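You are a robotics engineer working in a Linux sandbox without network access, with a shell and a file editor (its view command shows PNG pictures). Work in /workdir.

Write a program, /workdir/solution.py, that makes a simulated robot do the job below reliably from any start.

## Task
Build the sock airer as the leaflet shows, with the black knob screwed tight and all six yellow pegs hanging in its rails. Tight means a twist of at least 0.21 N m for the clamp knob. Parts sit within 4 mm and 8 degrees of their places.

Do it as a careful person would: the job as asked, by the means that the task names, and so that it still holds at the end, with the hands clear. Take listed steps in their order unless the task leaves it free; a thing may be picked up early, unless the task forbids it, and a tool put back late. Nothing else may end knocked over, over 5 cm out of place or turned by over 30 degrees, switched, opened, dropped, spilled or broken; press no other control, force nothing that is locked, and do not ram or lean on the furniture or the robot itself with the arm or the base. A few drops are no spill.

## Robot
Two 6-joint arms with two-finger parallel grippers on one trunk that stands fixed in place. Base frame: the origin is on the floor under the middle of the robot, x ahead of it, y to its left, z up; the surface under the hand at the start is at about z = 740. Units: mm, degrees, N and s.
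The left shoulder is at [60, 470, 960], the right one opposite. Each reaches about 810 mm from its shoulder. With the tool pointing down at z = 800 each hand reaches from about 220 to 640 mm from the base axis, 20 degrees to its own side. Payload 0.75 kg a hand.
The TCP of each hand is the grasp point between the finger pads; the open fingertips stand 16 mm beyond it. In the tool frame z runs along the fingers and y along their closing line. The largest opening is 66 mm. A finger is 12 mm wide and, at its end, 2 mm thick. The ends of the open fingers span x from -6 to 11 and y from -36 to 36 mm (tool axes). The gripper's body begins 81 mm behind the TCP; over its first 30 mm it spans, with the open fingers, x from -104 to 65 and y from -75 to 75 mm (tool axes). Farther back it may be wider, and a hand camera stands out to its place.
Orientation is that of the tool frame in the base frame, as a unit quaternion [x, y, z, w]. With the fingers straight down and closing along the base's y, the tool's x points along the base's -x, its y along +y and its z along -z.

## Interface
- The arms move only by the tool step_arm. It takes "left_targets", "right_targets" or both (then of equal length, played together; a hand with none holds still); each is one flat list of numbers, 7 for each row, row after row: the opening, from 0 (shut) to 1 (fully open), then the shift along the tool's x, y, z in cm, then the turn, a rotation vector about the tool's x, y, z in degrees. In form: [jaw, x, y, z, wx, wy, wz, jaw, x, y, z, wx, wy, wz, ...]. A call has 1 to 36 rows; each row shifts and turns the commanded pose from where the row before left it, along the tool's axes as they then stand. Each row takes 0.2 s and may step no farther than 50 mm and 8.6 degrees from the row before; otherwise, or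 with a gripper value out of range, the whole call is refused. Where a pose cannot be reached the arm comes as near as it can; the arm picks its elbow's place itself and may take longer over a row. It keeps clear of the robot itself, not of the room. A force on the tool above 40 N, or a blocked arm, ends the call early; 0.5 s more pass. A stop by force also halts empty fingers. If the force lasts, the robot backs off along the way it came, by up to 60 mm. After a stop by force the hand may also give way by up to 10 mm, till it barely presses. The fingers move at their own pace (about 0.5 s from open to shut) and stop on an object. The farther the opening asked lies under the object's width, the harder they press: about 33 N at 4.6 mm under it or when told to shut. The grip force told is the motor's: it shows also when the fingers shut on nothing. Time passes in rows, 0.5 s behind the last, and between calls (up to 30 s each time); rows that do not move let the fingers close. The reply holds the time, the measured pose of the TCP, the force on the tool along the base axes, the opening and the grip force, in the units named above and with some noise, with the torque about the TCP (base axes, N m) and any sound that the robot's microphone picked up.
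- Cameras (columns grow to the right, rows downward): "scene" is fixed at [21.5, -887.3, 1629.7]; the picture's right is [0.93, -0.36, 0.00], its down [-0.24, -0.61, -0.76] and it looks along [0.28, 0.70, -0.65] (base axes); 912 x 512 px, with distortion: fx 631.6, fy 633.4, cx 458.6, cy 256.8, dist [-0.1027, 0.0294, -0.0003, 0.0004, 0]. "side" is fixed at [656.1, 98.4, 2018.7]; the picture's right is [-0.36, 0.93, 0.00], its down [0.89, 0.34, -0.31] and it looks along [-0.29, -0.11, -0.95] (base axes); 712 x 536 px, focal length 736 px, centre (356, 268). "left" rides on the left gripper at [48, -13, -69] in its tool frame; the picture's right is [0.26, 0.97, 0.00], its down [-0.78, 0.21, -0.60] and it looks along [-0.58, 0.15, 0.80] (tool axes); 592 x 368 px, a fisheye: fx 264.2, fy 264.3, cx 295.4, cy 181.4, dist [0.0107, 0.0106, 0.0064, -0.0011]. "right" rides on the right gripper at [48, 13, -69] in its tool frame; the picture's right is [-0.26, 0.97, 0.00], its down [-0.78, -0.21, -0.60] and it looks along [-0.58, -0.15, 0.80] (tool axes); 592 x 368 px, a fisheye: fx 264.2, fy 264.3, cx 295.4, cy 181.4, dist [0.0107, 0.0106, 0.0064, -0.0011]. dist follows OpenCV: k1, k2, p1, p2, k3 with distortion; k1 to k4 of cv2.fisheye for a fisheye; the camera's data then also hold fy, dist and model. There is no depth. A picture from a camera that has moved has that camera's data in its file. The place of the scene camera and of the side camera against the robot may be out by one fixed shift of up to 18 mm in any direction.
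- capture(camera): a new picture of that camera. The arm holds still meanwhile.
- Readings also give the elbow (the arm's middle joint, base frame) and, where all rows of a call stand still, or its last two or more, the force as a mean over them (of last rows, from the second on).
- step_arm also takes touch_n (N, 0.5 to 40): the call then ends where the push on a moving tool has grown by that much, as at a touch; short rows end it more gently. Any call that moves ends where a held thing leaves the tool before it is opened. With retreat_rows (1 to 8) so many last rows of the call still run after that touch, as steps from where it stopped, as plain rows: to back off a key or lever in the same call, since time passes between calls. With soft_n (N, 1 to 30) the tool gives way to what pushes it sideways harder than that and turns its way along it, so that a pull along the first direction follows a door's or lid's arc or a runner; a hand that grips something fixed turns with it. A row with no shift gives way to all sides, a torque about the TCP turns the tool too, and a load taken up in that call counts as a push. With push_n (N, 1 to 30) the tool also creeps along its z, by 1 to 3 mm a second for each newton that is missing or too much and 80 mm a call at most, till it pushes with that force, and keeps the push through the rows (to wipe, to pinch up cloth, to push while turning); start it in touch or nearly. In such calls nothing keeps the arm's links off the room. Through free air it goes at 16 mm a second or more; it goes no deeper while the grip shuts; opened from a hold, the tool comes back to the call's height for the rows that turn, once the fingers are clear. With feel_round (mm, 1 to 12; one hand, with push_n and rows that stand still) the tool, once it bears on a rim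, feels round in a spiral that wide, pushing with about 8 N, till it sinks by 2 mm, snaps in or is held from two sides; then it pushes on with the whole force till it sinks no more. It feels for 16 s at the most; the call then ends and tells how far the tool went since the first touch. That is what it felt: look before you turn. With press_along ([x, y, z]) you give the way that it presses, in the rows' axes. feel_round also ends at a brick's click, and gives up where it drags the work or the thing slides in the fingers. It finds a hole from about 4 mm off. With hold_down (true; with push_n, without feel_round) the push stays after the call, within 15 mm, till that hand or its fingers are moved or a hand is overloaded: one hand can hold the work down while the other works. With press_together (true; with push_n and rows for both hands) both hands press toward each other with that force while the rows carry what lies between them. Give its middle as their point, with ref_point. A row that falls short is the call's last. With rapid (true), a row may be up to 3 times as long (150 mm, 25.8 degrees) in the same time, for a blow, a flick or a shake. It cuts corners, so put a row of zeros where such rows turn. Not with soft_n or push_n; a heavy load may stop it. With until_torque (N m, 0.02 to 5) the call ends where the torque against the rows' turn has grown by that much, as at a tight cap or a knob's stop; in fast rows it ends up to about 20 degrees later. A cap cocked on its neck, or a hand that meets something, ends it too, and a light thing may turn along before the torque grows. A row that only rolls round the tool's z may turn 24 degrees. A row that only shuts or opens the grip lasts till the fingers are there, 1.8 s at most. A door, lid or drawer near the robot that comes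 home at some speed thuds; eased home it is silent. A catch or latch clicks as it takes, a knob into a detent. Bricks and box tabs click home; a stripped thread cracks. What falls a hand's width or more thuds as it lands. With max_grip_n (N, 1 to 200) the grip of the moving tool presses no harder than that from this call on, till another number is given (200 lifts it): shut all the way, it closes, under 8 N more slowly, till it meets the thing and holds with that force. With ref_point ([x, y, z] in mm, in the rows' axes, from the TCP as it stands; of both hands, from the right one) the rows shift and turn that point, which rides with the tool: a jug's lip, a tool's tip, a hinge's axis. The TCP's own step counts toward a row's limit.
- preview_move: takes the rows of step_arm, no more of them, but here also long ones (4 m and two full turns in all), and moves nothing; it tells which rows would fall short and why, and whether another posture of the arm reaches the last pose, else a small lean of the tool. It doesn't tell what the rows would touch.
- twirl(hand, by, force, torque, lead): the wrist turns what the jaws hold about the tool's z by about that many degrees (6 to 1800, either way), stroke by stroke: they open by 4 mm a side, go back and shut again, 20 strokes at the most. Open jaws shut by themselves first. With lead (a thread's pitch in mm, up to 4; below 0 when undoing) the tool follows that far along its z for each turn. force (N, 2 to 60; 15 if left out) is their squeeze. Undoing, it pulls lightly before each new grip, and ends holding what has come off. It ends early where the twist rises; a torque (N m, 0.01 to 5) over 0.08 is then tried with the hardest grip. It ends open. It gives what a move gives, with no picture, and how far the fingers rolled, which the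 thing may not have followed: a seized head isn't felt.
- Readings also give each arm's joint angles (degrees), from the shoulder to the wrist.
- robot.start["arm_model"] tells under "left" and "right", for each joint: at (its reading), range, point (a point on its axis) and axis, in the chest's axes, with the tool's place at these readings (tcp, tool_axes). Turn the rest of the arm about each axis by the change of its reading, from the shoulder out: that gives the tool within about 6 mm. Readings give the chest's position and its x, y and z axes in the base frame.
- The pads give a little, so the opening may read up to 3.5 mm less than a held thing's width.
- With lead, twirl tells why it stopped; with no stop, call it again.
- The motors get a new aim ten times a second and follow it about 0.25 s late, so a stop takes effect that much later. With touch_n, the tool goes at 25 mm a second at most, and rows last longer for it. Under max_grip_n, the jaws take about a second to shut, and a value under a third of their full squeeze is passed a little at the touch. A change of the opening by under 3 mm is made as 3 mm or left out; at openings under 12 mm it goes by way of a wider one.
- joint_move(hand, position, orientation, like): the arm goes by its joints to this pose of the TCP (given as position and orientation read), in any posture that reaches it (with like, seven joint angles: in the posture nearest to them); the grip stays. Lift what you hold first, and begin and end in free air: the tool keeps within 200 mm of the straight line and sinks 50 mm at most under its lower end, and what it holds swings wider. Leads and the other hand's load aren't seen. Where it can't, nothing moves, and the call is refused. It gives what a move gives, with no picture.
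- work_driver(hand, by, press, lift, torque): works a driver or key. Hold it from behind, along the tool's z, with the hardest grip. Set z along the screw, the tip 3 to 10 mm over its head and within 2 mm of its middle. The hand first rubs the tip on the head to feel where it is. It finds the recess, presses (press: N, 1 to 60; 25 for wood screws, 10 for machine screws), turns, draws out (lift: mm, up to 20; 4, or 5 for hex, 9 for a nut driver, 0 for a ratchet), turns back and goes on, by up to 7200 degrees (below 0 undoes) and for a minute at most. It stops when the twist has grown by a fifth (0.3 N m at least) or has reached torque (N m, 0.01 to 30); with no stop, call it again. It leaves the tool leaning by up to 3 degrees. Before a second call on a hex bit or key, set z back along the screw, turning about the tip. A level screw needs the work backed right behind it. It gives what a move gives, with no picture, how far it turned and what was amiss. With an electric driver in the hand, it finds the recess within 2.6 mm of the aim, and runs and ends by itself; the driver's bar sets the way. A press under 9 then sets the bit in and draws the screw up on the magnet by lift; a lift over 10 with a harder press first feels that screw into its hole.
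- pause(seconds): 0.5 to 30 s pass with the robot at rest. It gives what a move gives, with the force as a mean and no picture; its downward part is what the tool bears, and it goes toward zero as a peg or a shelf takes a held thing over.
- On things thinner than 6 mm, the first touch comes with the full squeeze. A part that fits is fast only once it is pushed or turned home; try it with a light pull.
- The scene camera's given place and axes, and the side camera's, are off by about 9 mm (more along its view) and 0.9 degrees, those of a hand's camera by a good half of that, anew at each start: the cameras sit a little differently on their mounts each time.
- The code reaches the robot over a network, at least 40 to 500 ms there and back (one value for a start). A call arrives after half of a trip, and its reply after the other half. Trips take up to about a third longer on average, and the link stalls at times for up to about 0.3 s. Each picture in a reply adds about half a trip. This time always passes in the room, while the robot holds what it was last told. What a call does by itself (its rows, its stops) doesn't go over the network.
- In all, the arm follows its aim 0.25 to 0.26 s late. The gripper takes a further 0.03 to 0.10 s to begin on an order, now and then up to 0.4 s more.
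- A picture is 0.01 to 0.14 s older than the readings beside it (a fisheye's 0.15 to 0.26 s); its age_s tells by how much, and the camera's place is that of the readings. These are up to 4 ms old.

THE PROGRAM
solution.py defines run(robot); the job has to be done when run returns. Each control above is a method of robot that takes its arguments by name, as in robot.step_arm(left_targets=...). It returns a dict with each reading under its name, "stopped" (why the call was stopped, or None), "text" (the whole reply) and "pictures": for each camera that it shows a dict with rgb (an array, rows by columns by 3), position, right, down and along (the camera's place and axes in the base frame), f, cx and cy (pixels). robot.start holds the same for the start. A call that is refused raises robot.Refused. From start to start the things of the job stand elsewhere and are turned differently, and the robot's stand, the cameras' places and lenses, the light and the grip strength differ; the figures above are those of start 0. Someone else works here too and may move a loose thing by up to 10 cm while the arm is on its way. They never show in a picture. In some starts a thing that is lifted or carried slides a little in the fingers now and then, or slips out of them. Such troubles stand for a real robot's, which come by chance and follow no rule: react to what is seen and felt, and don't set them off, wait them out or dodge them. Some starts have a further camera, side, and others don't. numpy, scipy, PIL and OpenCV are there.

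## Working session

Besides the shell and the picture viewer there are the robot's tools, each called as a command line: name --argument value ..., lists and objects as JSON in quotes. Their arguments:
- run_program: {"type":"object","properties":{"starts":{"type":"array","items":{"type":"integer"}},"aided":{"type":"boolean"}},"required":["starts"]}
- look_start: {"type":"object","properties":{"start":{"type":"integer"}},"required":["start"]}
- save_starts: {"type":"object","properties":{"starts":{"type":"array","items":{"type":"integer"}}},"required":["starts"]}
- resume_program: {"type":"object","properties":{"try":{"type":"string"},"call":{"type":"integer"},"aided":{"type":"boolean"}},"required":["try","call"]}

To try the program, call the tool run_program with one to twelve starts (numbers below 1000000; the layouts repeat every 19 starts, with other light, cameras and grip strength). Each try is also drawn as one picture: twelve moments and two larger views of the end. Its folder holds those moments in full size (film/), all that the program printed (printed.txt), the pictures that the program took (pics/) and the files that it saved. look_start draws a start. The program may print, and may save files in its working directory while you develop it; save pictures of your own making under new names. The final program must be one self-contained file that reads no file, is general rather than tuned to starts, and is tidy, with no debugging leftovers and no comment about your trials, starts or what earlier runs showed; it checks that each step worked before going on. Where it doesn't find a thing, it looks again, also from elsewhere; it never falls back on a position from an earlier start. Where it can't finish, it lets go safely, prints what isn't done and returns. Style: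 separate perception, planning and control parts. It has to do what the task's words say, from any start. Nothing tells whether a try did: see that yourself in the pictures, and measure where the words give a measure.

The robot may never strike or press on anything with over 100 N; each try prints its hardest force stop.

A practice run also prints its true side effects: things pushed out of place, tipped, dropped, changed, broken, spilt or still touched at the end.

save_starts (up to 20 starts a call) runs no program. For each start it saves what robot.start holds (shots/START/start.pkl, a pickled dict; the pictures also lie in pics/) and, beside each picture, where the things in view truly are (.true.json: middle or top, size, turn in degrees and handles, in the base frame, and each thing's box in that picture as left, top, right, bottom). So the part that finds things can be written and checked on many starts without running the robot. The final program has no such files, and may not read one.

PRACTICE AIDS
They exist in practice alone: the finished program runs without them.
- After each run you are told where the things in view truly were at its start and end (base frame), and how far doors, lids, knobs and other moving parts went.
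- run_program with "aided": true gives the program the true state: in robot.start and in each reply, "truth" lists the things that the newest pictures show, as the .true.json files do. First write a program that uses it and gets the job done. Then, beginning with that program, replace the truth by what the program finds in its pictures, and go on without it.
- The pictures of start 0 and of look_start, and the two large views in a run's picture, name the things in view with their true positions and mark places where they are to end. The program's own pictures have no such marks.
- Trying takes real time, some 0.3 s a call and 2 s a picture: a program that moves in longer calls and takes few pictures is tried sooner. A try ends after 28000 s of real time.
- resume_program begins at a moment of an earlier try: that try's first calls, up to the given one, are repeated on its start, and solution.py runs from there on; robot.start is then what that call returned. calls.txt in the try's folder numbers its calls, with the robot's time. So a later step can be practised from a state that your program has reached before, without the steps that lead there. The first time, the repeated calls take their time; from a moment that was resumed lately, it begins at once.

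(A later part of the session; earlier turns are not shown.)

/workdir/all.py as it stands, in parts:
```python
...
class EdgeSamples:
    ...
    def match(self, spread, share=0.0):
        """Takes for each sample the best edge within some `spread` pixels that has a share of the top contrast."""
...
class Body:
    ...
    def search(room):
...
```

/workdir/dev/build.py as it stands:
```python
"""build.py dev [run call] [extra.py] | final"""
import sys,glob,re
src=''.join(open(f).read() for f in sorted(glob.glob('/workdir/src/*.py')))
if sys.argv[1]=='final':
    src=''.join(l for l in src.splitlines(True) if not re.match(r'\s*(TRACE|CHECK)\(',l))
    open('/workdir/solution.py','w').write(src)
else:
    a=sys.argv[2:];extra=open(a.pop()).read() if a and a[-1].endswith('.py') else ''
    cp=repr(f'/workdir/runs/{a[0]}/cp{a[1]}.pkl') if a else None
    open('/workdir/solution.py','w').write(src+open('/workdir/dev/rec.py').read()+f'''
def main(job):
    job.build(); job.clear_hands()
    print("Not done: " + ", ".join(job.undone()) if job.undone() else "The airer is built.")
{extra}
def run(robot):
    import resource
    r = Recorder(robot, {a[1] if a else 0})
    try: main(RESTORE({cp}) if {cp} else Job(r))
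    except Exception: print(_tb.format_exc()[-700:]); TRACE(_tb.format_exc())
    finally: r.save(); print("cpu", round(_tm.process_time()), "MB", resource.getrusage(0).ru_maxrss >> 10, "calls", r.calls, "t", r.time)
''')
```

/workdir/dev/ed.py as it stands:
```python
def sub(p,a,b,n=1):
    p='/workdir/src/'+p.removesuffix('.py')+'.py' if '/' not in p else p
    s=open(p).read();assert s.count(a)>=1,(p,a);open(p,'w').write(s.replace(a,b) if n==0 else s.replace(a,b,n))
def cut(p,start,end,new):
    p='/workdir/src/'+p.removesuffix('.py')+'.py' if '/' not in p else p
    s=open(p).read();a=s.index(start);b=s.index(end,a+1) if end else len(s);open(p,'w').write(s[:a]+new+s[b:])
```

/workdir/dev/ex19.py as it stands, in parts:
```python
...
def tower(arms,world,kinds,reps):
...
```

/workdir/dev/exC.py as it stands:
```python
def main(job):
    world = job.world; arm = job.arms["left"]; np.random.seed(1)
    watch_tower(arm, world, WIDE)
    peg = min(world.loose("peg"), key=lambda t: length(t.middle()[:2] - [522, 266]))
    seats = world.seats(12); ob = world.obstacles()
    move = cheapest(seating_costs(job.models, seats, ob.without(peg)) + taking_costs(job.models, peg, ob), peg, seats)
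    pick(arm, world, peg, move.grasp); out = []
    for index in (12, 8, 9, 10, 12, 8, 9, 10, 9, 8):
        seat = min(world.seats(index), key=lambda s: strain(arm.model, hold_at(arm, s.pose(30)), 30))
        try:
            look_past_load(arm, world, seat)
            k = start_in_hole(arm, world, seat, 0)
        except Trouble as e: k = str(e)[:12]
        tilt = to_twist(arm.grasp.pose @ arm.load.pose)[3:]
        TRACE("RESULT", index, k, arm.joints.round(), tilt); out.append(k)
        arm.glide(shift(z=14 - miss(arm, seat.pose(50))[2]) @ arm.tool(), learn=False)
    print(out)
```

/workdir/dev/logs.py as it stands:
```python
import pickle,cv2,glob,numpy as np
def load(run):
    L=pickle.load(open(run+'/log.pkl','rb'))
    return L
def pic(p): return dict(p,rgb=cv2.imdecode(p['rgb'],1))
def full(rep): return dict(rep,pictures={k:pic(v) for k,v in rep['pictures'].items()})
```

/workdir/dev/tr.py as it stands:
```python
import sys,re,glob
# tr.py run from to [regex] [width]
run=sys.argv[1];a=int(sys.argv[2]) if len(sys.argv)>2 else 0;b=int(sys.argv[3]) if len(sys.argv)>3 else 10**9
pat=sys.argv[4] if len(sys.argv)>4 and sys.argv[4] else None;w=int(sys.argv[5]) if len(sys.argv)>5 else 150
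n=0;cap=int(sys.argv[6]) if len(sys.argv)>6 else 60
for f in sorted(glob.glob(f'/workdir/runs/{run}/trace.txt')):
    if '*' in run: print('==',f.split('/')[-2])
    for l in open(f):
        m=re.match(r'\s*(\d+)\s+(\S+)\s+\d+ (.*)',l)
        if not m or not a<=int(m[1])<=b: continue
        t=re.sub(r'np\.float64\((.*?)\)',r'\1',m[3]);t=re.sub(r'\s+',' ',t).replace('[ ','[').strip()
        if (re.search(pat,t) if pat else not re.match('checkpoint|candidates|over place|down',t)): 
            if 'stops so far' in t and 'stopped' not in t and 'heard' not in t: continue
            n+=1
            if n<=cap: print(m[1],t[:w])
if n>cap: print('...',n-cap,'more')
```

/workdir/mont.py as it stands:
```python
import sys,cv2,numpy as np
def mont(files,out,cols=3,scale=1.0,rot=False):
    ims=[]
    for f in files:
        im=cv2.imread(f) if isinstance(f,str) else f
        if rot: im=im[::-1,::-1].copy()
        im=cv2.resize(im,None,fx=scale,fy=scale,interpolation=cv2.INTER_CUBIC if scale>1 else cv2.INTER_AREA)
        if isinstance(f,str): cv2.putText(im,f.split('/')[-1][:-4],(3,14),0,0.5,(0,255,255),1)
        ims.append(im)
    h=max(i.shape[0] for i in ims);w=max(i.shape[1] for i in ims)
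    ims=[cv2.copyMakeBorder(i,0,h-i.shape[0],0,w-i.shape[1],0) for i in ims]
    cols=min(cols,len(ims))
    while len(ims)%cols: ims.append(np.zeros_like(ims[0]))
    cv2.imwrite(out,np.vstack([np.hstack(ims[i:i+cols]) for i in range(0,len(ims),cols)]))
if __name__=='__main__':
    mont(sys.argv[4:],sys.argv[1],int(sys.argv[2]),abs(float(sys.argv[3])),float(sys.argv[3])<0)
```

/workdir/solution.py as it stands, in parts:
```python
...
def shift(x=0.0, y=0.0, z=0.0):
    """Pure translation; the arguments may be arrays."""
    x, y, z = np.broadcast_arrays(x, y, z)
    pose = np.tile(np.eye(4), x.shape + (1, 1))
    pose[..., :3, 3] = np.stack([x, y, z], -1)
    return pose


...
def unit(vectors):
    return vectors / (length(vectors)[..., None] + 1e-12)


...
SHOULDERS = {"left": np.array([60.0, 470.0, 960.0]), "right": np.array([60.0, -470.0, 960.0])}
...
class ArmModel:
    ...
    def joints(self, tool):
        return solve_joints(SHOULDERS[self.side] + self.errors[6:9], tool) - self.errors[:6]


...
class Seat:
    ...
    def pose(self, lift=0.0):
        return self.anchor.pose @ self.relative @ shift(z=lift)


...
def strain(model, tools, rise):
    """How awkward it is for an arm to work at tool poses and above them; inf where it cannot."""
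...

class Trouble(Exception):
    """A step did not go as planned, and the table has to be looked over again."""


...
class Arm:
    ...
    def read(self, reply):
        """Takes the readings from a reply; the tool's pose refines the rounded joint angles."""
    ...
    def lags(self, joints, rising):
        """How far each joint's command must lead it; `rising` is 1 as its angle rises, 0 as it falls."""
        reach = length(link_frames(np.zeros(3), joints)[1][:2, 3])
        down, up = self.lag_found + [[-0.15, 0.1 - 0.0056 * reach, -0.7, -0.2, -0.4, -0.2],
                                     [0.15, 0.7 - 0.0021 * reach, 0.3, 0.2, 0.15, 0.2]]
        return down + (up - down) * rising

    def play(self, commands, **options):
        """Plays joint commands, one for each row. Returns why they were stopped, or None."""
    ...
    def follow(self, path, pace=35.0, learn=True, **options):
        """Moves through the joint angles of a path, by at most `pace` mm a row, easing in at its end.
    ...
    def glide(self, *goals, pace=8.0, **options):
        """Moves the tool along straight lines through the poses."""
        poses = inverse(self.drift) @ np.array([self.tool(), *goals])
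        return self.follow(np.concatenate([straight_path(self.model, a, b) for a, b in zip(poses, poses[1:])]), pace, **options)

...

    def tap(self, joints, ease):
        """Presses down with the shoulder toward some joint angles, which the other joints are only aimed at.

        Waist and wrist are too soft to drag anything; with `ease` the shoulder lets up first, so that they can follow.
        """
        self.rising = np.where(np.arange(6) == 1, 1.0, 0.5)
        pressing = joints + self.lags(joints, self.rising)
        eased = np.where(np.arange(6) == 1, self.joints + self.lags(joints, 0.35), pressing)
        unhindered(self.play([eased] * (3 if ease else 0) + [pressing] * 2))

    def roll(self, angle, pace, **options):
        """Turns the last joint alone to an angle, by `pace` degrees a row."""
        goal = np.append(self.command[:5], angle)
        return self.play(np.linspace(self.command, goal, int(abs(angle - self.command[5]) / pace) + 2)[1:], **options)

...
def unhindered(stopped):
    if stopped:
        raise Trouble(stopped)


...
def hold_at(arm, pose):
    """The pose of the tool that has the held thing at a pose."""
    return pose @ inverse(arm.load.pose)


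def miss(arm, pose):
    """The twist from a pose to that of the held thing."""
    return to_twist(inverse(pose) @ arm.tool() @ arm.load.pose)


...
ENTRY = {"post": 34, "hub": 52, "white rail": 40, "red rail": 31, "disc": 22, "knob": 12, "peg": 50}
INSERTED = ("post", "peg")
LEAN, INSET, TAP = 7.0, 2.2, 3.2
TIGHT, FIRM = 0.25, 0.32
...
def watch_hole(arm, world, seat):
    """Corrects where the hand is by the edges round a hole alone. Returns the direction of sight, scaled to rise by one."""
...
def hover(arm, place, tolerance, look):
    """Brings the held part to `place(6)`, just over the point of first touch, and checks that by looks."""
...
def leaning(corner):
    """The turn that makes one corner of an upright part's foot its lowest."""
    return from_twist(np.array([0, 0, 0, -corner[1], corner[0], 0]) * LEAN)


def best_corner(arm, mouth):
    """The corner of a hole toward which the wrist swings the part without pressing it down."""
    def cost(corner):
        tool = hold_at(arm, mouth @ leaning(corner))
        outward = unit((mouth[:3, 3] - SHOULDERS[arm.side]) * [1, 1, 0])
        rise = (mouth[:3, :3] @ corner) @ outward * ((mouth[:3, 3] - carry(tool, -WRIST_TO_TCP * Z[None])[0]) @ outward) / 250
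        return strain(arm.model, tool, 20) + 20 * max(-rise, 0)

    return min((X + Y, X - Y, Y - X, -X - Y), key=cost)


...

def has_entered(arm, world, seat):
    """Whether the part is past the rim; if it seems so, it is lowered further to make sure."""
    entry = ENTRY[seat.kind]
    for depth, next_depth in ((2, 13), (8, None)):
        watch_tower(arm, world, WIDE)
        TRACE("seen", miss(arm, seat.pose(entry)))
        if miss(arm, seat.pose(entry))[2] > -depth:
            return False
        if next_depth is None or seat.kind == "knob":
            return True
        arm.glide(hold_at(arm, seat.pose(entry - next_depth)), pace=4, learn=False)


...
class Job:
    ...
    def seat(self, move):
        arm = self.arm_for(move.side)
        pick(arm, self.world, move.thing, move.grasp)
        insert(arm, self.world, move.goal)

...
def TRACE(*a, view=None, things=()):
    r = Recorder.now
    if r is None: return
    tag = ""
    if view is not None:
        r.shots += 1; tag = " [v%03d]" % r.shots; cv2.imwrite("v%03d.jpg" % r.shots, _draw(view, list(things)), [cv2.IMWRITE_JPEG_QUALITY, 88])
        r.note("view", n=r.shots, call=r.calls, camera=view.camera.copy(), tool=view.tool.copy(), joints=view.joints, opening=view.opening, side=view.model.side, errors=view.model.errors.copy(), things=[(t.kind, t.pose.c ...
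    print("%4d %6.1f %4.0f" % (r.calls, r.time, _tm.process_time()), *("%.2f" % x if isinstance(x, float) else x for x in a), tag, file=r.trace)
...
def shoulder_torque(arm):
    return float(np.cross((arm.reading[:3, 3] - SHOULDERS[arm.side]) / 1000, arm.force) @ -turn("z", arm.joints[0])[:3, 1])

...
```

```bash
cd /workdir; python dev/tr.py 030_start2 0 99999 'tap|upright|RESULT' 70 120
```

```text
485 tap 0.00 [-3.04 -2.45 3.07] -0.05 [-0.01 0.5 0.08 -0. -0.11 -0. ]
486 tap 0.00 [-2.77 -2.46 1.63] 1.00 [-0.02 0.69 0.1 -0. -0.09 -0.01]
487 tap 0.00 [-2.68 -2.47 1.51] 1.87 [-0.03 0.75 0.04 -0. -0.02 -0.01]
488 tap 1.00 [-2.41 -1.38 1.41] 2.21 [-0.12 0.76 0.03 -0.1 -0.03 -0. ]
489 tap 2.00 [-1.85 0.15 1.36] 1.31 [-0.42 0.78 0.04 -0. -0.03 0. ]
490 tap 3.00 [-0.89 0.28 -0.88] 0.97 [-0.43 1.07 0.06 -0.1 0.09 0. ]
491 tap 3.00 [-0.56 0.44 -3.06] 0.59 [-0.45 1.37 0.07 -0.13 0.09 -0. ]
492 tap 3.00 [-0.4 0.3 -4.99] 0.29 [-0.45 1.63 0.09 -0.12 0.08 -0. ]
493 upright [0.84 -0.29 -9.57 -0.27 -0.16 -0.09] -1.21
494 upright [0.23 -0.18 -15.09 -0.25 -0.11 -0.18] 1.47
494 RESULT 12 True [-58. 10. 92. -4. 78. -19.] [-0.4 -0.04 0.38]
502 tap 0.00 [-2.84 -1.99 4.68] -0.80 [-0.07 0.18 0.19 0.01 0. -0.1 ]
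503 tap 0.00 [-2.72 -2.17 4.65] 0.62 [-0.07 0.19 0.17 0.01 -0.03 -0.1 ]
504 tap 1.00 [-2.03 -1.67 4.3 ] 1.13 [-0.16 0.22 0.2 0.01 -0.02 0.1 ]
505 tap 1.00 [-1.97 -1.64 3.82] 0.61 [-0.17 0.28 0.19 0.01 -0.01 0.09]
506 tap 1.00 [-2.09 -1.6 3.7 ] 1.12 [-0.16 0.29 0.19 0.02 0. 0.01]
507 tap 2.00 [-1.1 -0.81 3.41] 1.01 [-0.19 0.31 0.18 -0.2 0.07 0.01]
508 tap 3.00 [-0. 0.05 2.95] 0.96 [-0.35 0.33 0.22 -0.19 0.11 0. ]
509 tap 4.00 [0.92 0.72 3.02] 1.24 [-0.52 0.34 0.21 -0.11 0.18 0.1 ]
510 tap 5.00 [2.6 1.91 2.86] 2.24 [-0.81 0.31 0.3 -0.01 0.2 -0.01]
511 tap 6.00 [2.77 2.35 2.9 ] 1.92 [-0.86 0.31 0.29 0.01 0.29 -0.01]
512 tap 7.00 [2.89 2.51 2.85] 2.53 [-0.87 0.31 0.3 -0.01 0.3 0.09]
513 tap 8.00 [4.44 3.47 2.62] 2.79 [-1.08 0.29 0.38 0.01 0.29 0.11]
514 tap 9.00 [7.5 5.43 2.08] 2.75 [-1.44 0.21 0.6 -0.1 0.19 -0. ]
514 RESULT 8 False [-68. 27. 64. 6. 87. -117.] [-0.69 0.1 0.65]
520 tap 0.00 [-0.72 -2.19 4.84] 1.48 [-0.04 0.02 0.2 -0.11 -0.31 -0. ]
521 tap 0.00 [-0.79 -2.11 4.61] 1.39 [-0.03 0.04 0.22 -0.11 -0.31 -0. ]
522 tap 1.00 [-1.31 -1.12 1.71] 0.42 [-0.11 0.4 0.21 0.09 -0.1 -0.11]
523 tap 1.00 [-0.98 -0.95 -0.07] 0.69 [-0.11 0.61 0.22 0.01 -0.11 -0.11]
524 tap 1.00 [-0.74 -1.63 -0.32] 1.35 [-0.11 0.63 0.24 -0.01 -0.29 -0.11]
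525 tap 2.00 [-0.3 0.74 -1.84] 0.97 [-0.35 0.82 0.23 0.18 0.2 -0.21]
526 tap 2.00 [0.07 0.64 -3.45] -0.23 [-0.34 1.03 0.2 0.1 0.17 -0.21]
527 tap 2.00 [0.19 0.54 -4.02] 0.80 [-0.34 1.09 0.22 0.09 0.11 -0.21]
528 tap 3.00 [0.81 0.79 -4.16] 1.55 [-0.36 1.1 0.22 -0.03 0.12 0.09]
529 tap 4.00 [2.24 2.46 -4.85] 1.21 [-0.65 1.18 0.22 0.08 0.42 -0. ]
530 upright [-0.34 -2.12 -9.66 -0.01 0.25 -0.06] -1.22
531 upright [0.16 -0.31 -14.57 0.38 0.09 -0.13] 1.89
531 RESULT 9 True [-48. 21. 75. -4. 83. -100.] [-0.47 -0.05 0.67]
537 tap 0.00 [-0.94 -1.31 6.17] 1.41 [-0.04 0.03 0.17 -0.18 -0.28 -0. ]
538 tap 0.00 [-1. -1.31 5.14] 1.37 [-0.03 0.16 0.17 -0.18 -0.29 -0. ]
539 tap 0.00 [-1.24 -1.24 4.9 ] 1.71 [0.01 0.17 0.19 -0.2 -0.3 0. ]
540 tap 1.00 [-1.05 0.56 2.18] -0.81 [-0.1 0.45 0.26 -0.12 -0.01 -0.1 ]
541 tap 1.00 [-1.13 0.26 1.77] 0.84 [-0.09 0.56 0.18 -0.11 0.01 -0.09]
542 tap 2.00 [0.62 1.04 1.6 ] 1.46 [-0.34 0.56 0.2 -0.09 0.12 -0.11]
543 tap 3.00 [0.67 2.79 0.7 ] 0.76 [-0.38 0.66 0.19 -0.1 0.5 -0.1 ]
544 tap 4.00 [1.4 1.97 0.79] 1.39 [-0.5 0.78 0.01 -0.01 0.51 -0.1 ]
545 tap 5.00 [1.91 4.34 -0.71] -0.35 [-0.63 0.96 -0.01 0.01 1.01 -0.11]
546 tap 5.00 [1.92 4.27 -0.78] 1.31 [-0.63 0.97 -0.01 0.01 1. -0.11]
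547 tap 6.00 [1.86 4.34 -0.8 ] 2.52 [-0.74 0.98 0.01 0.21 1.01 -0.1 ]
548 tap 7.00 [1.28 3.65 -1.56] 4.61 [-0.76 0.98 0.18 0.4 0.7 -0.09]
549 tap 8.00 [1.76 6.02 -1.45] 1.72 [-0.81 0.95 0.17 0.28 1.21 -0. ]
550 tap 9.00 [3.39 7.86 -1.36] 0.63 [-1.07 0.96 0.11 0.29 1.63 -0.1 ]
550 RESULT 10 False [-47. 16. 81. 5. 80. -99.] [-0.3 -0.18 0.63]
556 tap 0.00 [-2.01 -2.79 5.11] 1.12 [-0.03 0.37 0.09 -0.02 -0.05 -0.01]
557 tap 0.00 [-1.98 -2.75 2.47] 1.10 [-0.03 0.73 0.11 -0.02 -0.12 -0.01]
558 tap 0.00 [-1.57 -2.88 0.11] 0.88 [-0.04 1.01 0.18 -0.02 -0.13 0. ]
559 tap 0.00 [-1.58 -3.03 -1.9 ] 0.73 [-0.03 1.31 0.16 -0.01 -0.14 -0. ]
560 tap 0.00 [-1.36 -2.9 -3.95] 0.81 [-0.04 1.6 0.16 -0.03 -0.14 -0. ]
561 tap 0.00 [-1.05 -3.09 -7.43] -0.29 [-0.04 2.09 0.17 -0.02 -0.14 -0.01]
562 upright [1.78 0.26 -10.97 -0.09 -0.21 0.05] -1.21
563 upright [-0.24 1.01 -14.35 0.03 0.08 -0.02] 1.38
563 RESULT 12 True [-59. 10. 92. -4. 78. -21.] [-0.66 0.08 0.6 ]
569 tap 0.00 [0.07 -2.16 6.51] 1.86 [-0.07 0. 0.3 -0.04 -0.4 -0. ]
570 tap 0.00 [0.17 -2.04 6.16] 2.17 [-0.04 0.03 0.31 -0.12 -0.4 -0.01]
571 tap 0.00 [-0.18 -1.89 5.48] 1.37 [-0.02 0.09 0.33 -0.11 -0.36 -0.01]
572 tap 0.00 [-0.07 -2.04 5.02] 2.03 [-0.02 0.09 0.41 -0.11 -0.49 0. ]
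573 tap 0.00 [0. -2.12 4.27] 1.22 [-0.03 0.19 0.39 -0.11 -0.5 0. ]
574 tap 0.00 [-0.57 -0.94 -0.27] -0.97 [-0.03 0.69 0.41 -0.1 -0.28 -0. ]
575 tap 0.00 [-0.54 -0.95 -1.17] 1.89 [-0.03 0.79 0.4 -0.12 -0.29 -0. ]
576 tap 1.00 [-0.22 -0.78 -3.14] 0.74 [-0.13 1.09 0.29 -0. -0.2 -0.1 ]
577 tap 1.00 [-0.01 -1.24 -4.54] 1.41 [-0.12 1.2 0.38 0. -0.42 -0.1 ]
578 upright [0.8 -1.64 -11.7 -0.22 0.14 -0.08] -1.03
579 upright [1.03 -1.51 -19.87 -0.22 0.04 -0.16] 1.80
579 RESULT 8 True [-62. 31. 61. -3. 88. -114.] [-0.5 -0.28 0.5 ]
585 tap 0.00 [-1.97 -2.51 1.2 ] 1.03 [-0.03 0.59 0.03 -0.02 -0.08 -0.01]
586 tap 0.00 [-2.46 -3.47 -1.64] 1.28 [-0.04 0.89 0.13 0.16 -0.38 -0. ]
587 tap 0.00 [-2.53 -4.1 -1.83] 3.74 [-0.02 0.9 0.16 0.18 -0.55 -0. ]
588 tap 1.00 [-3.8 -3.52 -2.17] 2.46 [0. 0.89 0.25 0.38 -0.46 -0.1 ]
589 tap 2.00 [-3.51 -1.92 -1.85] 3.31 [-0.09 0.86 0.21 0.39 -0.08 -0.32]
590 tap 3.00 [-3.09 -1.3 -2. ] 1.86 [-0.1 0.87 0.21 0.28 0.02 -0.11]
591 tap 4.00 [-0.97 0.22 -1.7 ] 2.32 [-0.47 0.93 0.07 0.39 0.43 -0.31]
592 tap 5.00 [-0.67 0.67 -1.61] 2.29 [-0.52 0.96 -0.01 0.39 0.6 -0.2 ]
593 tap 6.00 [0.01 1.53 -1.55] 2.41 [-0.68 0.87 0.12 0.49 0.63 -0.21]
594 tap 7.00 [0.3 2.53 -1.22] 2.44 [-0.76 0.89 0.03 0.5 0.93 -0.21]
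595 tap 8.00 [0.56 3.07 -1.21] 3.43 [-0.84 0.88 0.03 0.56 1.04 -0.21]
596 tap 9.00 [0.78 3.84 -1.19] 2.67 [-0.9 0.89 0.01 0.57 1.21 -0.21]
596 RESULT 9 False [-53. 18. 77. 5. 82. -105.] [-0.42 -0. 0.45]
602 tap 0.00 [-2.3 -1.57 2.11] 1.86 [0.01 0.4 0.07 0. -0.12 -0. ]
603 tap 0.00 [-2.11 -1.21 -2.22] 0.67 [-0. 0.93 0.08 -0.01 -0.12 -0.01]
604 tap 0.00 [-1.91 -0.8 -6.56] 0.11 [-0.03 1.46 0.1 -0.02 -0.13 -0.01]
605 upright [-0.25 -1.68 -13.57 -0.36 0.2 0.3 ] -1.32
606 upright [0.35 -0.84 -14.71 -0.33 0.02 0.26] 2.00
606 RESULT 10 True [-42. 20. 76. -3. 83. -95.] [-0.39 -0.29 0.5 ]
615 tap 0.00 [-2.41 -2. 1.31] 0.65 [0.01 0.58 0.21 -0.01 -0.29 0. ]
616 tap 0.00 [-2.3 -2.11 -1.29] 1.39 [0. 0.89 0.23 -0.01 -0.37 -0. ]
617 tap 0.00 [-3.34 -2.46 -1.79] 2.10 [0.08 0.97 0.22 0.09 -0.38 0.01]
618 tap 1.00 [-3.53 -2. -1.88] 2.66 [0.09 0.97 0.22 0.09 -0.28 -0.1 ]
619 tap 2.00 [-3.28 -0.46 -5.91] 0.57 [-0.01 1.48 0.19 0.1 0.01 0.11]
620 upright [0.34 -1.5 -12.57 -0.37 0.08 -0.15] -0.99
621 upright [1.13 0.48 -16.22 -0.27 -0.03 -0.05] 1.63
621 RESULT 9 True [-48. 22. 73. -4. 85. -102.] [-0.41 -0.17 0.49]
627 tap 0.00 [-1.16 -1.28 2.47] 0.05 [0. 0.51 0.11 -0.09 -0.2 -0.01]
628 tap 0.00 [-0.94 -1.63 0.07] 0.87 [0.01 0.79 0.09 -0.1 -0.31 -0.01]
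629 tap 0.00 [-0.89 -1.65 -0. ] 1.22 [0.01 0.8 0.09 -0.11 -0.31 -0.01]
630 tap 1.00 [-0.7 -0.63 0.06] 2.49 [-0.08 0.8 0.07 -0.09 -0.12 -0.1 ]
631 tap 2.00 [1.78 0.79 -0.76] 0.86 [-0.35 0.88 0.09 -0.18 -0.1 -0.11]
632 tap 3.00 [1.77 1.36 -4.69] 1.62 [-0.44 1.33 0.09 -0.06 -0.03 -0.21]
633 upright [1.03 -2.46 -13.64 -0.22 0. 0.13] -1.58
634 upright [-0.03 -0.49 -14.89 -0.06 -0.06 0.12] 1.57
634 RESULT 8 True [-62. 31. 59. -3. 90. -115.] [-0.49 -0.33 0.43]
```

```bash
cd /workdir; cat dev/t23.py; python dev/tr.py 030_start2 0 99999 'hole|watch|RESULT|load' 100 120 | awk '{print}' | head -70
```

```text
exec(open('/workdir/dev/lib.py').read())
ims=[];ns=[int(a) for a in sys.argv[2:]]
for n,(v,th,k) in logged_views('runs/'+sys.argv[1]).items():
    if n in ns:
        v.camera,v.tool=k['camera'],k['tool'];pt=th[-1].pose[:3,3]
        im=crop(v,th,pt,3,(70,55));cv2.putText(im,f'{n} c{k["call"]}',(3,14),0,.5,(0,255,255));ims.append(im)
mont(ims,'view/a.png',4,1)
469 watch 0.81 [0.6 0.09 1.83] [51.73 51.07 51.52 50.26 140.27] [v001]
478 load peg 0.61 [-0.44 0.04 -0.65 -0.3 -0.04 -0.11]
478 watch 0.77 [1.01 -0.05 0.11] [51.83 51. 51.44 49.93 140.27] [v003]
480 load peg 0.62 [-0.08 -0.05 0.33 -0.1 0.19 -0.13]
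480 hole 0.73 [-1.51 -0.44 7.12 -7.15 7.16 0.6 ] [v004]
482 load peg 0.69 [0.2 -0.13 -0.49 0. 0.09 -0.14]
482 hole 0.67 [-3.58 -2.86 7.86 -6.95 7.12 0.09] [v005]
494 RESULT 12 True [-58. 10. 92. -4. 78. -19.] [-0.4 -0.04 0.38]
497 load peg 0.70 [0.3 -0.13 -1. 0.01 -0.3 -0.11]
497 watch 0.72 [0.06 0.48 0.78] [52.03 51.2 51.64 50.24 140.41] [v006]
499 load peg 0.77 [0.21 -0.24 -0.53 -0.15 0.19 -0.08]
499 hole 0.62 [-0.85 0.7 6.93 6.85 6.74 0.52] [v007]
501 load peg 0.80 [0.02 -0.06 -0.07 -0.15 -0.02 -0.08]
501 hole 0.63 [-2.93 3.01 7.27 6.84 7.07 0.39] [v008]
514 RESULT 8 False [-68. 27. 64. 6. 87. -117.] [-0.69 0.1 0.65]
517 load peg 0.67 [-0.55 0.23 1.77 0.16 0.11 -0.08]
517 watch 0.77 [-0.49 0.67 0.96] [53.54 52.71 53.15 51.73 142.32] [v009]
519 load peg 0.71 [-0.31 0.21 0.75 0.07 0.04 0.06]
519 hole 0.70 [-1.64 1.98 6.1 6.78 6.97 -0.04] [v010]
531 RESULT 9 True [-48. 21. 75. -4. 83. -100.] [-0.47 -0.05 0.67]
534 load peg 0.73 [-0.07 0.11 0.08 0.15 0.11 -0.03]
534 watch 0.86 [0.2 0.24 0.97] [53.76 52.93 53.38 52.01 142.54] [v011]
536 load peg 0.73 [-0.07 0.04 0.14 0.02 0.02 0.07]
536 hole 0.85 [-2.19 1.07 7.36 7.08 7.08 -0.26] [v012]
550 RESULT 10 False [-47. 16. 81. 5. 80. -99.] [-0.3 -0.18 0.63]
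553 load peg 0.65 [0.19 -0. -0.75 -0.29 -0.33 0.04]
553 watch 0.77 [0.48 -0.4 1.25] [53.53 52.78 53.22 52. 142.29] [v013]
555 load peg 0.70 [0.2 -0.15 -0.19 -0.08 0.07 -0.01]
555 hole 0.73 [-2.48 -2.96 8.18 -6.93 7.39 0.3 ] [v014]
563 RESULT 12 True [-59. 10. 92. -4. 78. -21.] [-0.66 0.08 0.6 ]
566 load peg 0.77 [-0.26 -0.01 0.67 0.05 0.05 0.09]
566 watch 0.71 [0.05 0.31 1.11] [53.29 52.54 52.99 51.75 142. ] [v015]
568 load peg 0.75 [-0.13 0.1 0.29 0.11 0.31 -0. ]
568 hole 0.66 [-0.93 2.08 8.06 7.09 6.71 -0.11] [v016]
579 RESULT 8 True [-62. 31. 61. -3. 88. -114.] [-0.5 -0.28 0.5 ]
582 load peg 0.76 [-0.02 0.06 -0.04 0.15 -0.2 -0.07]
582 watch 0.75 [-0.12 -0.07 2.03] [52.84 52.09 52.54 51.08 141.66] [v017]
584 load peg 0.74 [-0.04 0.03 0.13 -0.07 -0.08 0.12]
584 hole 0.80 [-2.35 2.57 6.16 6.89 6.86 0.07] [v018]
596 RESULT 9 False [-53. 18. 77. 5. 82. -105.] [-0.42 -0. 0.45]
599 load peg 0.80 [0.3 -0.06 1.48 -0.16 0.25 -0.07]
599 watch 0.82 [-0.14 -0.93 0.66] [53.75 53. 53.45 52.22 142.56] [v019]
601 load peg 0.75 [-0.05 -0.01 0.14 0.19 0.05 0.02]
601 hole 0.82 [-2.21 1.58 5.69 7.37 7.17 0.04] [v020]
606 RESULT 10 True [-42. 20. 76. -3. 83. -95.] [-0.39 -0.29 0.5 ]
609 load peg 0.77 [-0.05 0.04 0.04 0.02 -0.1 -0. ]
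609 watch 0.76 [0.07 0.16 1.68] [55.18 54.43 54.88 53.73 144.28] [v021]
611 load peg 0.73 [-0.02 0.02 0.09 -0.06 -0.01 0.05]
611 hole 0.82 [-3.64 1.94 9.48 6.84 6.84 0.03] [v022]
613 load peg 0.73 [0.03 0.01 -0.01 0.01 -0.01 -0.03]
613 hole 0.81 [-0.47 1.94 6.79 7.01 6.96 0.09] [v023]
621 RESULT 9 True [-48. 22. 73. -4. 85. -102.] [-0.41 -0.17 0.49]
624 load peg 0.83 [0.04 -0.13 -0.17 -0.06 -0.01 0.1 ]
624 watch 0.74 [0.52 0.3 0.81] [54.63 53.77 54.22 52.99 143.41] [v024]
626 load peg 0.74 [-0.05 0.09 0.14 -0.01 0.17 -0.05]
626 hole 0.59 [-1.71 1.27 7.59 7.28 6.83 0.33] [v025]
634 RESULT 8 True [-62. 31. 59. -3. 90. -115.] [-0.49 -0.33 0.43]
```

```bash
cd /workdir; sed -n 60,90p dev/lib.py; python dev/t23.py 030_start2 5 8 10 12 14 16 18 20
```

```text
    return im[::-1,::-1].copy()
import re
def watch_views(run):
    tags={int(m[2]):int(m[1]) for l in open(run+'/trace.txt') for m in [re.match(r'\s*(\d+).* watch .*\[v(\d+)\]',l)] if m}
    L=load(run)
    for n,k,r in L:
        if n=='capture': p=r['pictures'][k['camera']]
        if n=='note' and k['tag']=='view' and k['n'] in tags:
            m=ArmModel(k['side']);m.errors=k['errors'];v=View(pic(p),m,k['joints'],k['opening']);th=[Thing(*t) for t in k['things']];held=None
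            last=th[-1]
            if len(th)>1 and last.distance(carry(k['tool'],PAD[None]))[0]<1 and k['opening']<np.max(GRIPS[last.kind][2])+2:
                held=th.pop();held.pose=v.tool@inverse(k['tool'])@held.pose;v.hidden|=v.covered_by(held.hulls())
            tower={}
            for t in th:
                if t.kind=='peg':
                    i=min(range(7,13),key=lambda i:length((tower[HOLDERS[i]].pose@within_holder(i))[:3,3]-t.pose[:3,3]))
                else: i=KIT.index(t.kind)
                tower[i]=t
            yield k['n'],tags[k['n']],v,tower,held
def crop(v,things,point,sc=4,r=(60,50)):
    im=draw(v,things,sc,.8,True);p=v.project(point[None])[0];h,w=im.shape[:2];x,y=int(w-p[0]*sc),int(h-p[1]*sc)
    im=cv2.copyMakeBorder(im,400,400,400,400,0);return im[400+y-r[1]*sc:400+y+r[1]*sc,400+x-r[0]*sc:400+x+r[0]*sc].copy()
def logged_views(run):
    L=load(run);out={}
    for n,k,r in L:
        if n=='capture': p=pic(r['pictures'][k['camera']])
        if n=='note' and k['tag']=='view':
            m=ArmModel(k['side']);m.errors=k['errors'];out[k['n']]=(View(p,m,k['joints'],k['opening']),[Thing(*t) for t in k['things']],k)
    return out
```

View /workdir/view/a.png

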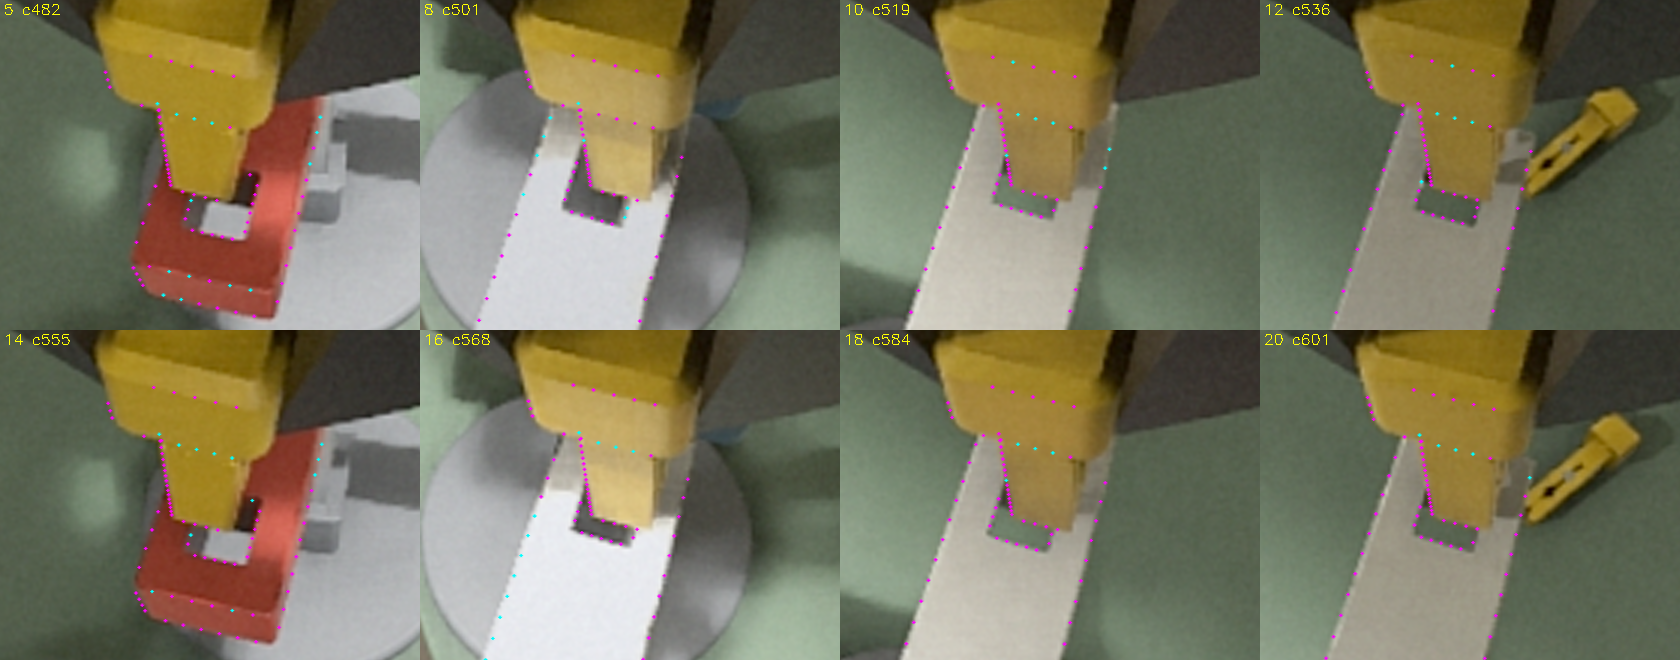

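```bash
cd /workdir; cat > /tmp/e.py <<'EOF'
exec(open('/workdir/dev/ed.py').read())
cut('g_control','    def tap(','    def roll(','''    def tap(self, joints, ease):
        """Presses down lightly with the shoulder, aims the other joints at some angles, and tells whether the hand sank.

        Waist and wrist are too soft to drag anything; with `ease` the shoulder lets up first, so that they can follow.
        """
        is_shoulder, before = np.arange(6) == 1, self.joints[1]
        self.rising = np.where(is_shoulder, 1.0, 0.5)
        pressing = np.where(is_shoulder, before + TAP, joints) + self.lags(joints, self.rising)
        eased = np.where(is_shoulder, before + self.lags(joints, 0.3), pressing)
        unhindered(self.play([eased] * (3 if ease else 0) + [pressing] * 2))
        return self.joints[1] - before > TAP / 3.5

''')
sub('g_control','class Trouble(','TAP = 0.65\n\n\nclass Trouble(')
cut('i_seating','def best_corner(','def has_entered(','''def ranked_corners(arm, world, mouth):
    """The corners of a hole, the best first to edge a part toward.

    The wrist should not swing the part downward, and the airer has least play outward and clockwise.
    """
    outward = unit((mouth[:3, 3] - SHOULDERS[arm.side]) * [1, 1, 0])
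    spoke = (mouth[:3, 3] - world.tower[0].pose[:3, 3]) * [1, 1, 0]

    def cost(corner):
        tool, way = hold_at(arm, mouth @ leaning(corner)), mouth[:3, :3] @ corner
        rise = way @ outward * (tool[:3, 2] @ outward)
        return min(strain(arm.model, tool, 20), 30) + 6 * max(-rise, 0) + 3 * (way @ spoke < -20) + 3 * (np.cross(spoke, way)[2] > 20)

    return sorted((X + Y, X - Y, Y - X, -X - Y), key=cost)


def start_in_hole(arm, world, seat, attempt):
    """Dips the leaning part's lowest corner into the hole, and edges it to the hole's corner till it sinks in."""
    corner = ranked_corners(arm, world, seat.pose(ENTRY[seat.kind]))[attempt // 2 % 3]
    inset = INSET + attempt % 2
    hover(arm, lambda height: seat.pose(ENTRY[seat.kind] + height + 1) @ shift(*-inset * corner) @ leaning(corner), 1.3,
          lambda: watch_hole(arm, world, seat))
    mouth, aim = seat.pose(ENTRY[seat.kind]), arm.joints
    swings = mouth[:3, :3].T @ arm.swings(arm.load.pose[:3, 3])
    first, edged, is_blocked = miss(arm, mouth)[2], 0.0, False
    for _ in range(16):
        height = miss(arm, mouth)[2]
        if height < -4.2 or edged > inset + 7:
            break
        edged += 1.25 * is_blocked
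        is_blocked = not arm.tap(aim + (edged * corner + (height - first - 2) * Z) @ swings, is_blocked)
        TRACE("tap", edged, miss(arm, mouth)[:3] * (corner + Z), shoulder_torque(arm), arm.joints - aim)
    if miss(arm, mouth)[2] > -3.6:
        return False
    arm.drift = shift(*mouth[:3, :2] @ (-0.5 * miss(arm, mouth)[:2])) @ arm.drift
    for depth in (10, 16):
        arm.glide(hold_at(arm, mouth @ shift(z=-depth)), pace=4, learn=False)
        TRACE("upright", miss(arm, mouth), shoulder_torque(arm))
        if miss(arm, mouth)[2] > 4.5 - depth:
            return False
    return True


''')
sub('i_seating','LEAN, INSET, TAP = 7.0, 2.2, 3.2','LEAN, INSET = 7.0, 2.0')
EOF
python /tmp/e.py; sed -i 's/(12, 8, 9, 10, 12, 8, 9, 10, 9, 8)/(12, 8, 9, 10, 7, 12, 8, 9, 10, 11, 9, 8, 10, 9, 12, 10)/' dev/exC.py; python dev/build.py dev 024_start2 468 dev/exC.py; python -m py_compile solution.py; python -m pyflakes solution.py 2>&1 | head
```

```text
python3.13: No module named pyflakes
```

resume_program --try "024_start2" --call 468

```text
start 2: the program ran to its end; ended at 1533 s after 209 calls; force stops 0; side effects: pa peg3 is still touched; picture: runs/031_start2/film.png
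truly, at the start (base frame, mm): airer base middle [467.0, 68.0, 765.0], turned 174.0 degrees; airer post middle [465.0, -212.0, 847.0], turned -110.0 degrees; square hub middle [454.0, -61.0, 746.0], turned 78.0 degrees; white rail middle [453.0, 297.0, 749.0], turned 35.0 degrees; red rail middle [440.0, 180.0, 749.0], turned 1.0 degrees; sock peg middle [525.0, -128.0, 773.0], turned 135.0 degrees; sock peg middle [284.0, -161.0, 773.0], turned -93.0 degrees; sock peg middle [379.0, -248.0, 773.0], turned -54.0 degrees; sock peg middle [287.0, -102.0, 773.0], turned 61.0 degrees; sock peg middle [495.0, -342.0, 773.0], turned 6.0 degrees; sock peg middle [552.0, -44.0, 773.0], turned 7.0 degrees; round clamp disc middle [329.0, 118.0, 745.0], turned 78.0 degrees; clamp knob middle [343.0, 0.0, 751.0], turned -156.0 degrees; peg block middle [355.0, -145.0, 758.0], turned -90.0 degrees; roller cover middle [410.0, -365.0, 793.0], turned 90.0 degrees; post block middle [465.0, -212.0, 760.0], turned -110.0 degrees
truly, at the end (base frame, mm): airer base middle [327.0, 68.0, 765.0], turned 141.0 degrees; airer post middle [327.0, 68.0, 857.0], turned -38.0 degrees; square hub middle [327.0, 68.0, 912.0], turned -40.0 degrees; white rail middle [327.0, 68.0, 927.0], turned -132.0 degrees; red rail middle [327.0, 68.0, 927.0], turned 139.0 degrees; sock peg middle [447.0, 7.0, 773.0], turned 75.0 degrees; sock peg middle [284.0, -161.0, 773.0], turned -93.0 degrees; sock peg middle [379.0, -248.0, 773.0], turned -54.0 degrees; sock peg middle [401.0, 152.0, 987.0], turned 48.0 degrees; sock peg middle [509.0, 206.0, 748.0], turned -73.0 degrees; sock peg middle [552.0, -44.0, 773.0], turned 7.0 degrees; round clamp disc middle [327.0, 68.0, 941.0], turned 134.0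 degrees; clamp knob middle [327.0, 68.0, 957.0], turned 22.0 degrees; spool middle [380.0, -460.0, 781.0], turned 90.0 degrees; roller cover middle [410.0, -365.0, 793.0], turned 90.0 degrees; roller handle middle [490.0, -450.0, 831.0], turned -90.0 degrees
[True, True, True, True, True, True, True, True, True, 'a pose is ou', True, True, False, 'the airer is', True, True]
cpu 11 MB 132 calls 677 t 1533.4
```

```bash
cd /workdir; cat > dev/taps.py <<'EOF'
import sys,re,glob
for f in sorted(glob.glob(f'/workdir/runs/{sys.argv[1]}/trace.txt')):
    cur=[]
    for l in open(f):
        t=re.sub(r'\s+',' ',l).replace('[ ','[').split(' ',4 if l.startswith(' ') else 3)[-1]
        m=re.match(r'tap (\S+) \[(.*?)\]',t)
        if m: cur.append(','.join('%.0f'%float(x) if i<2 else '%.1f'%float(x) for i,x in enumerate(m[2].split())).replace('-0,','0,'))
        elif t.startswith('upright'): cur.append('U%.0f'%float(t.split('[')[1].split()[2]))
        elif t.startswith('RESULT'):
            if len(sys.argv)<3 or re.search(sys.argv[2],t): print(l.split()[0],t[7:42].split('[')[0],' '.join(cur))
            cur=[]
EOF
python dev/taps.py 031_start2
```

```text
484 12 True  -2,-1,1.6 -2,-1,-4.4 U-11 U-16
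493 8 True  0,0,0.5 0,0,-6.3 U-10 U-16
510 9 True  -3,-2,3.6 -3,-2,-0.3 -3,-2,-0.2 -2,0,-0.6 0,1,-0.9 0,2,-0.9 0,3,-1.0 3,3,-6.2 U-10 U-18
526 10 True  -2,-2,1.0 -2,-2,-2.0 -1,-2,-2.4 0,0,-2.7 0,0,-2.6 0,1,-2.6 2,2,-8.9 U-11 U-15
538 7 True  -2,0,2.7 -3,0,0.5 -4,-1,0.0 -2,0,-9.7 U-10 U-18
556 12 True  -2,-3,2.8 -1,-3,0.8 -1,-4,0.5 0,-3,-0.2 0,-3,-0.3 1,-3,-0.6 2,-2,-1.0 3,-1,-1.1 3,2,-4.3 U-9 U-16
568 8 True  -2,-1,3.7 -1,-1,1.6 0,0,1.4 1,1,-1.1 1,2,-7.6 U-9 U-19
579 9 True  -2,-2,2.0 -2,-2,-0.7 -2,-3,-0.9 -1,-1,-4.7 U-8 U-15
592 10 True  -1,-2,1.2 0,-2,0.6 1,-1,-0.4 1,0,-0.4 1,1,-0.2 2,3,-5.6 U-10 U-16
593 11 a pose is ou  
609 9 True  -3,-1,2.8 -2,-1,-1.2 -2,-1,-1.3 -1,0,-1.7 1,1,-2.0 2,2,-2.4 2,3,-2.3 2,3,-2.4 4,5,-6.0 U-10 U-17
626 8 True  -2,-1,0.9 0,-2,0.3 1,-2,-0.2 1,-1,-0.2 1,-1,-0.0 1,1,-0.3 1,1,-6.5 U-9 U-14
643 10 False  -3,-1,0.5 0,-1,-2.0 0,0,-1.8 0,0,-2.0 0,1,-2.4 0,2,-2.4 0,2,-2.4 0,3,-2.3 0,4,-2.5 2,5,-2.6 4,7,-2.7 5,10,-3.4
646 9 the airer is  
662 12 True  -2,-1,2.3 -2,-1,0.3 -3,-2,0.2 -2,-2,0.1 -1,0,-4.6 U-7 U-15
676 10 True  -2,-3,5.3 -2,-2,0.2 -2,-2,-1.5 -1,-3,-1.9 0,-2,-2.5 0,-1,-2.3 1,0,-5.8 U-8 U-16
```

```bash
cd /workdir
python dev/tr.py '024_start*' 0 99999 'TROUBLE|RETHINK|relay for|direct|site|SEATED|KNOB|free' 110 150 | awk '{k=$0; sub(/^[0-9]+ /,"",k); if (!(k in s)) print; s[k]=1}' | head -120
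```

```text
== 024_start2
37 site [469.79 73.18] [336. 60.] 60.00
37 relay for knob 6 [345.15 3.68] 9.28 left [396. 354.]
53 relay for disc 5 [330.32 122.5 ] 10.08 left [324. 318.]
84 relay for peg 12 [289.9 -98.34] 10.49 left [522. 264.]
100 relay for peg 10 [498.76 -338.81] inf None None
100 relay for peg 11 [528.39 -123.77] 23.06 right [450. 12.]
117 relay for peg 11 [498.76 -338.81] inf None None
117 relay for peg 9 [382.54 -244.18] 19.70 right [378. -24.]
117 direct post 1 [469.19 -208.27] 6.62 right
142 SEATED post -0.13 0.58 [v021]
142 relay for peg 11 [498.76 -338.81] 21.98 right [432. 120.]
158 relay for peg 9 [382.54 -244.18] 20.20 right [360. -42.]
158 direct hub 2 [457.19 -56.91] inf left
158 relay for hub 2 [457.19 -56.91] 13.84 right [576. -294.]
176 direct hub 2 [578.26 -293.21] 6.63 right
185 TROUBLE the hub has slipped out of the fingers [' unhindered(arm.follow(path[1:], 22 if arm.load else 36, lear
235 relay for peg 9 [382.39 -244.56] 20.23 right [360. -42.]
235 direct hub 2 [469.46 101.34] 4.27 left
262 SEATED hub 2.23 0.82 [v036]
262 relay for peg 9 [382.39 -244.56] 20.18 right [450. 84.]
262 direct white rail 3 [453.55 302.07] 3.45 left
286 SEATED white rail 0.03 0.79 [v044]
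286 direct red rail 4 [441.62 188.25] 10.33 left
286 relay for red rail 4 [441.62 188.25] 13.07 left [396. 264.]
298 TROUBLE the airer is not where it was [' ~~~~~^^^^^^^^^^^^^^^^^^^^^^^^^^^^^^^^^^^^^^^^^^^^^^^^^^^^^^^^^^^^^^^^
344 relay for peg 11 [510.85 210.97] inf None None
344 relay for peg 9 [286.05 -158.68] 14.45 right [468. 84.]
344 direct red rail 4 [397.99 263.63] 3.42 left
369 SEATED red rail -0.30 0.84 [v057]
369 direct disc 5 [323.24 318.52] 3.42 left
372 RETHINK the disc lies differently
372 direct disc 5 [323.64 317.2 ] 3.38 left
397 SEATED disc 0.72 0.77 [v066]
397 direct knob 6 [395.6 353.93] 3.50 left
418 SEATED knob 7.58 0.51 [v073]
468 KNOB 0.35 0.31 0.63
468 direct peg 12 [522.19 266.79] 3.26 left
558 SEATED peg 7.91 0.32 [v103]
558 TROUBLE the peg is not in its seat [' ~~~~~~~~~^^^^^^', ' insert(arm, self.world, move.goal)', ' File "solutio
605 direct peg 7 [285.51 -158.8 ] 3.77 right
645 SEATED peg -0.04 0.76 [v115]
645 direct peg 8 [553.17 -40.35] 8.43 right
670 SEATED peg -0.08 0.51 [v122]
670 direct peg 9 [381.68 -245.33] 13.45 right
670 relay for peg 9 [381.68 -245.33] 20.87 right [468. -42.]
696 SEATED peg -0.24 0.78 [v130]
696 direct peg 10 [447.91 10.3 ] 19.94 left
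696 relay for peg 10 [447.91 10.3 ] 16.25 left [468. 282.]
711 direct peg 12 [469.18 284.35] 3.21 left
782 SEATED peg 0.66 0.76 [v155]
782 direct peg 10 [509.87 210.66] inf left
782 relay for peg 10 [509.87 210.66] inf None None
782 free peg [] []
782 TROUBLE no way to take the peg [' ~~~~~~~~~~~~~^^^^^^', ' self.free(move.thing, lambda others: taking_costs(mo
832 direct peg 10 [509.69 209.57] inf left
832 relay for peg 10 [509.69 209.57] inf None None
868 direct peg 10 [509.95 209.17] inf left
868 relay for peg 10 [509.95 209.17] inf None None
868 relay for peg 11 [524. 203.74] inf None None
868 free peg ['peg'] [1.02]
868 free peg ['peg'] [0.85]
868 TROUBLE no way to take the peg [' ~~~~~~~~~~~~~~^^^^^^^^^^^^^^^^^^^^^^^^^^^^^^^^^^^^^^^^', ' self.free(thing, 
913 direct peg 10 [509.72 209.03] inf left
913 relay for peg 10 [509.72 209.03] inf None None
956 direct peg 10 [508.76 209.16] inf left
956 relay for peg 10 [508.76 209.16] inf None None
1002 direct peg 10 [509.19 208.94] inf left
1002 relay for peg 10 [509.19 208.94] inf None None
1049 direct peg 10 [509.57 208.19] inf left
1049 relay for peg 10 [509.57 208.19] inf None None
1092 direct peg 10 [508.97 208.57] inf left
1092 relay for peg 10 [508.97 208.57] inf None None
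1137 direct peg 10 [509.27 208.61] inf left
1137 relay for peg 10 [509.27 208.61] inf None None
1184 direct peg 10 [509.7 208.76] inf left
1184 relay for peg 10 [509.7 208.76] inf None None
1227 direct peg 10 [509.96 208.52] inf left
1227 relay for peg 10 [509.96 208.52] inf None None
1271 direct peg 10 [509.02 208.65] inf left
1271 relay for peg 10 [509.02 208.65] inf None None
== 024_start4
37 site [484.13 -37.87] [324. -84.] 135.00
37 relay for peg 10 [322.8 -117.58] 10.24 right [540. -402.]
51 relay for knob 6 [360.43 -51.29] 8.94 right [594. -456.]
81 direct post 1 [465.15 -327.38] 3.52 right
105 SEATED post 1.09 0.64 [v016]
105 direct hub 2 [520.18 -219.1 ] 3.35 right
129 SEATED hub -0.66 0.43 [v024]
129 direct white rail 3 [411.72 144.12] 6.93 left
139 TROUBLE the airer is not where it was [' ~~~~~~~~~~~~~~^^^^^^^^^^^^^^^^^^', ' watch_tower(arm, world, WIDE)', 
184 direct white rail 3 [449.15 28.3 ] 5.64 right
208 SEATED white rail 0.78 0.75 [v036]
208 direct red rail 4 [520.99 237.28] inf left
208 relay for red rail 4 [520.99 237.28] 12.37 left [414. 30.]
225 direct red rail 4 [414.77 27.2 ] 5.40 right
250 SEATED red rail 0.00 0.79 [v047]
250 direct disc 5 [310.43 46.99] 4.64 right
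274 SEATED disc -0.31 0.70 [v055]
274 direct knob 6 [594.39 -453.5 ] 3.55 right
296 SEATED knob 6.91 0.62 [v062]
344 KNOB 0.40 0.07 0.64
344 direct peg 7 [539.6 -398.19] 3.25 right
405 SEATED peg -0.05 0.27 [v084]
441 direct peg 8 [346.47 -360.41] 4.13 right
460 TROUBLE the peg is not where it was [' ~~~~~~~~^^^^^^^^^^^^^^^^^^^', ' look_at(arm, world, thing)', ' File "so
496 direct peg 8 [281.53 -351.37] 4.66 right
522 SEATED peg 27.87 0.32 [v096]
558 direct peg 7 [285.87 -273.19] 4.58 right
580 SEATED peg 35.61 0.34 [v103]
580 RETHINK the peg is stuck above its seat
580 direct peg 12 [337.74 -426.2 ] 5.00 right
603 SEATED peg -0.49 0.37 [v110]
603 direct peg 11 [589.37 -279.79] 6.09 right
656 direct peg 7 [470.52 -220.44] 7.33 right
724 direct peg 7 [502.26 -241.25] 7.24 right
748 SEATED peg 8.33 0.29 [v126]
797 direct peg 7 [407.05 -135. ] inf left
797 relay for peg 7 [407.05 -135. ] inf None None
== 024_start8
```

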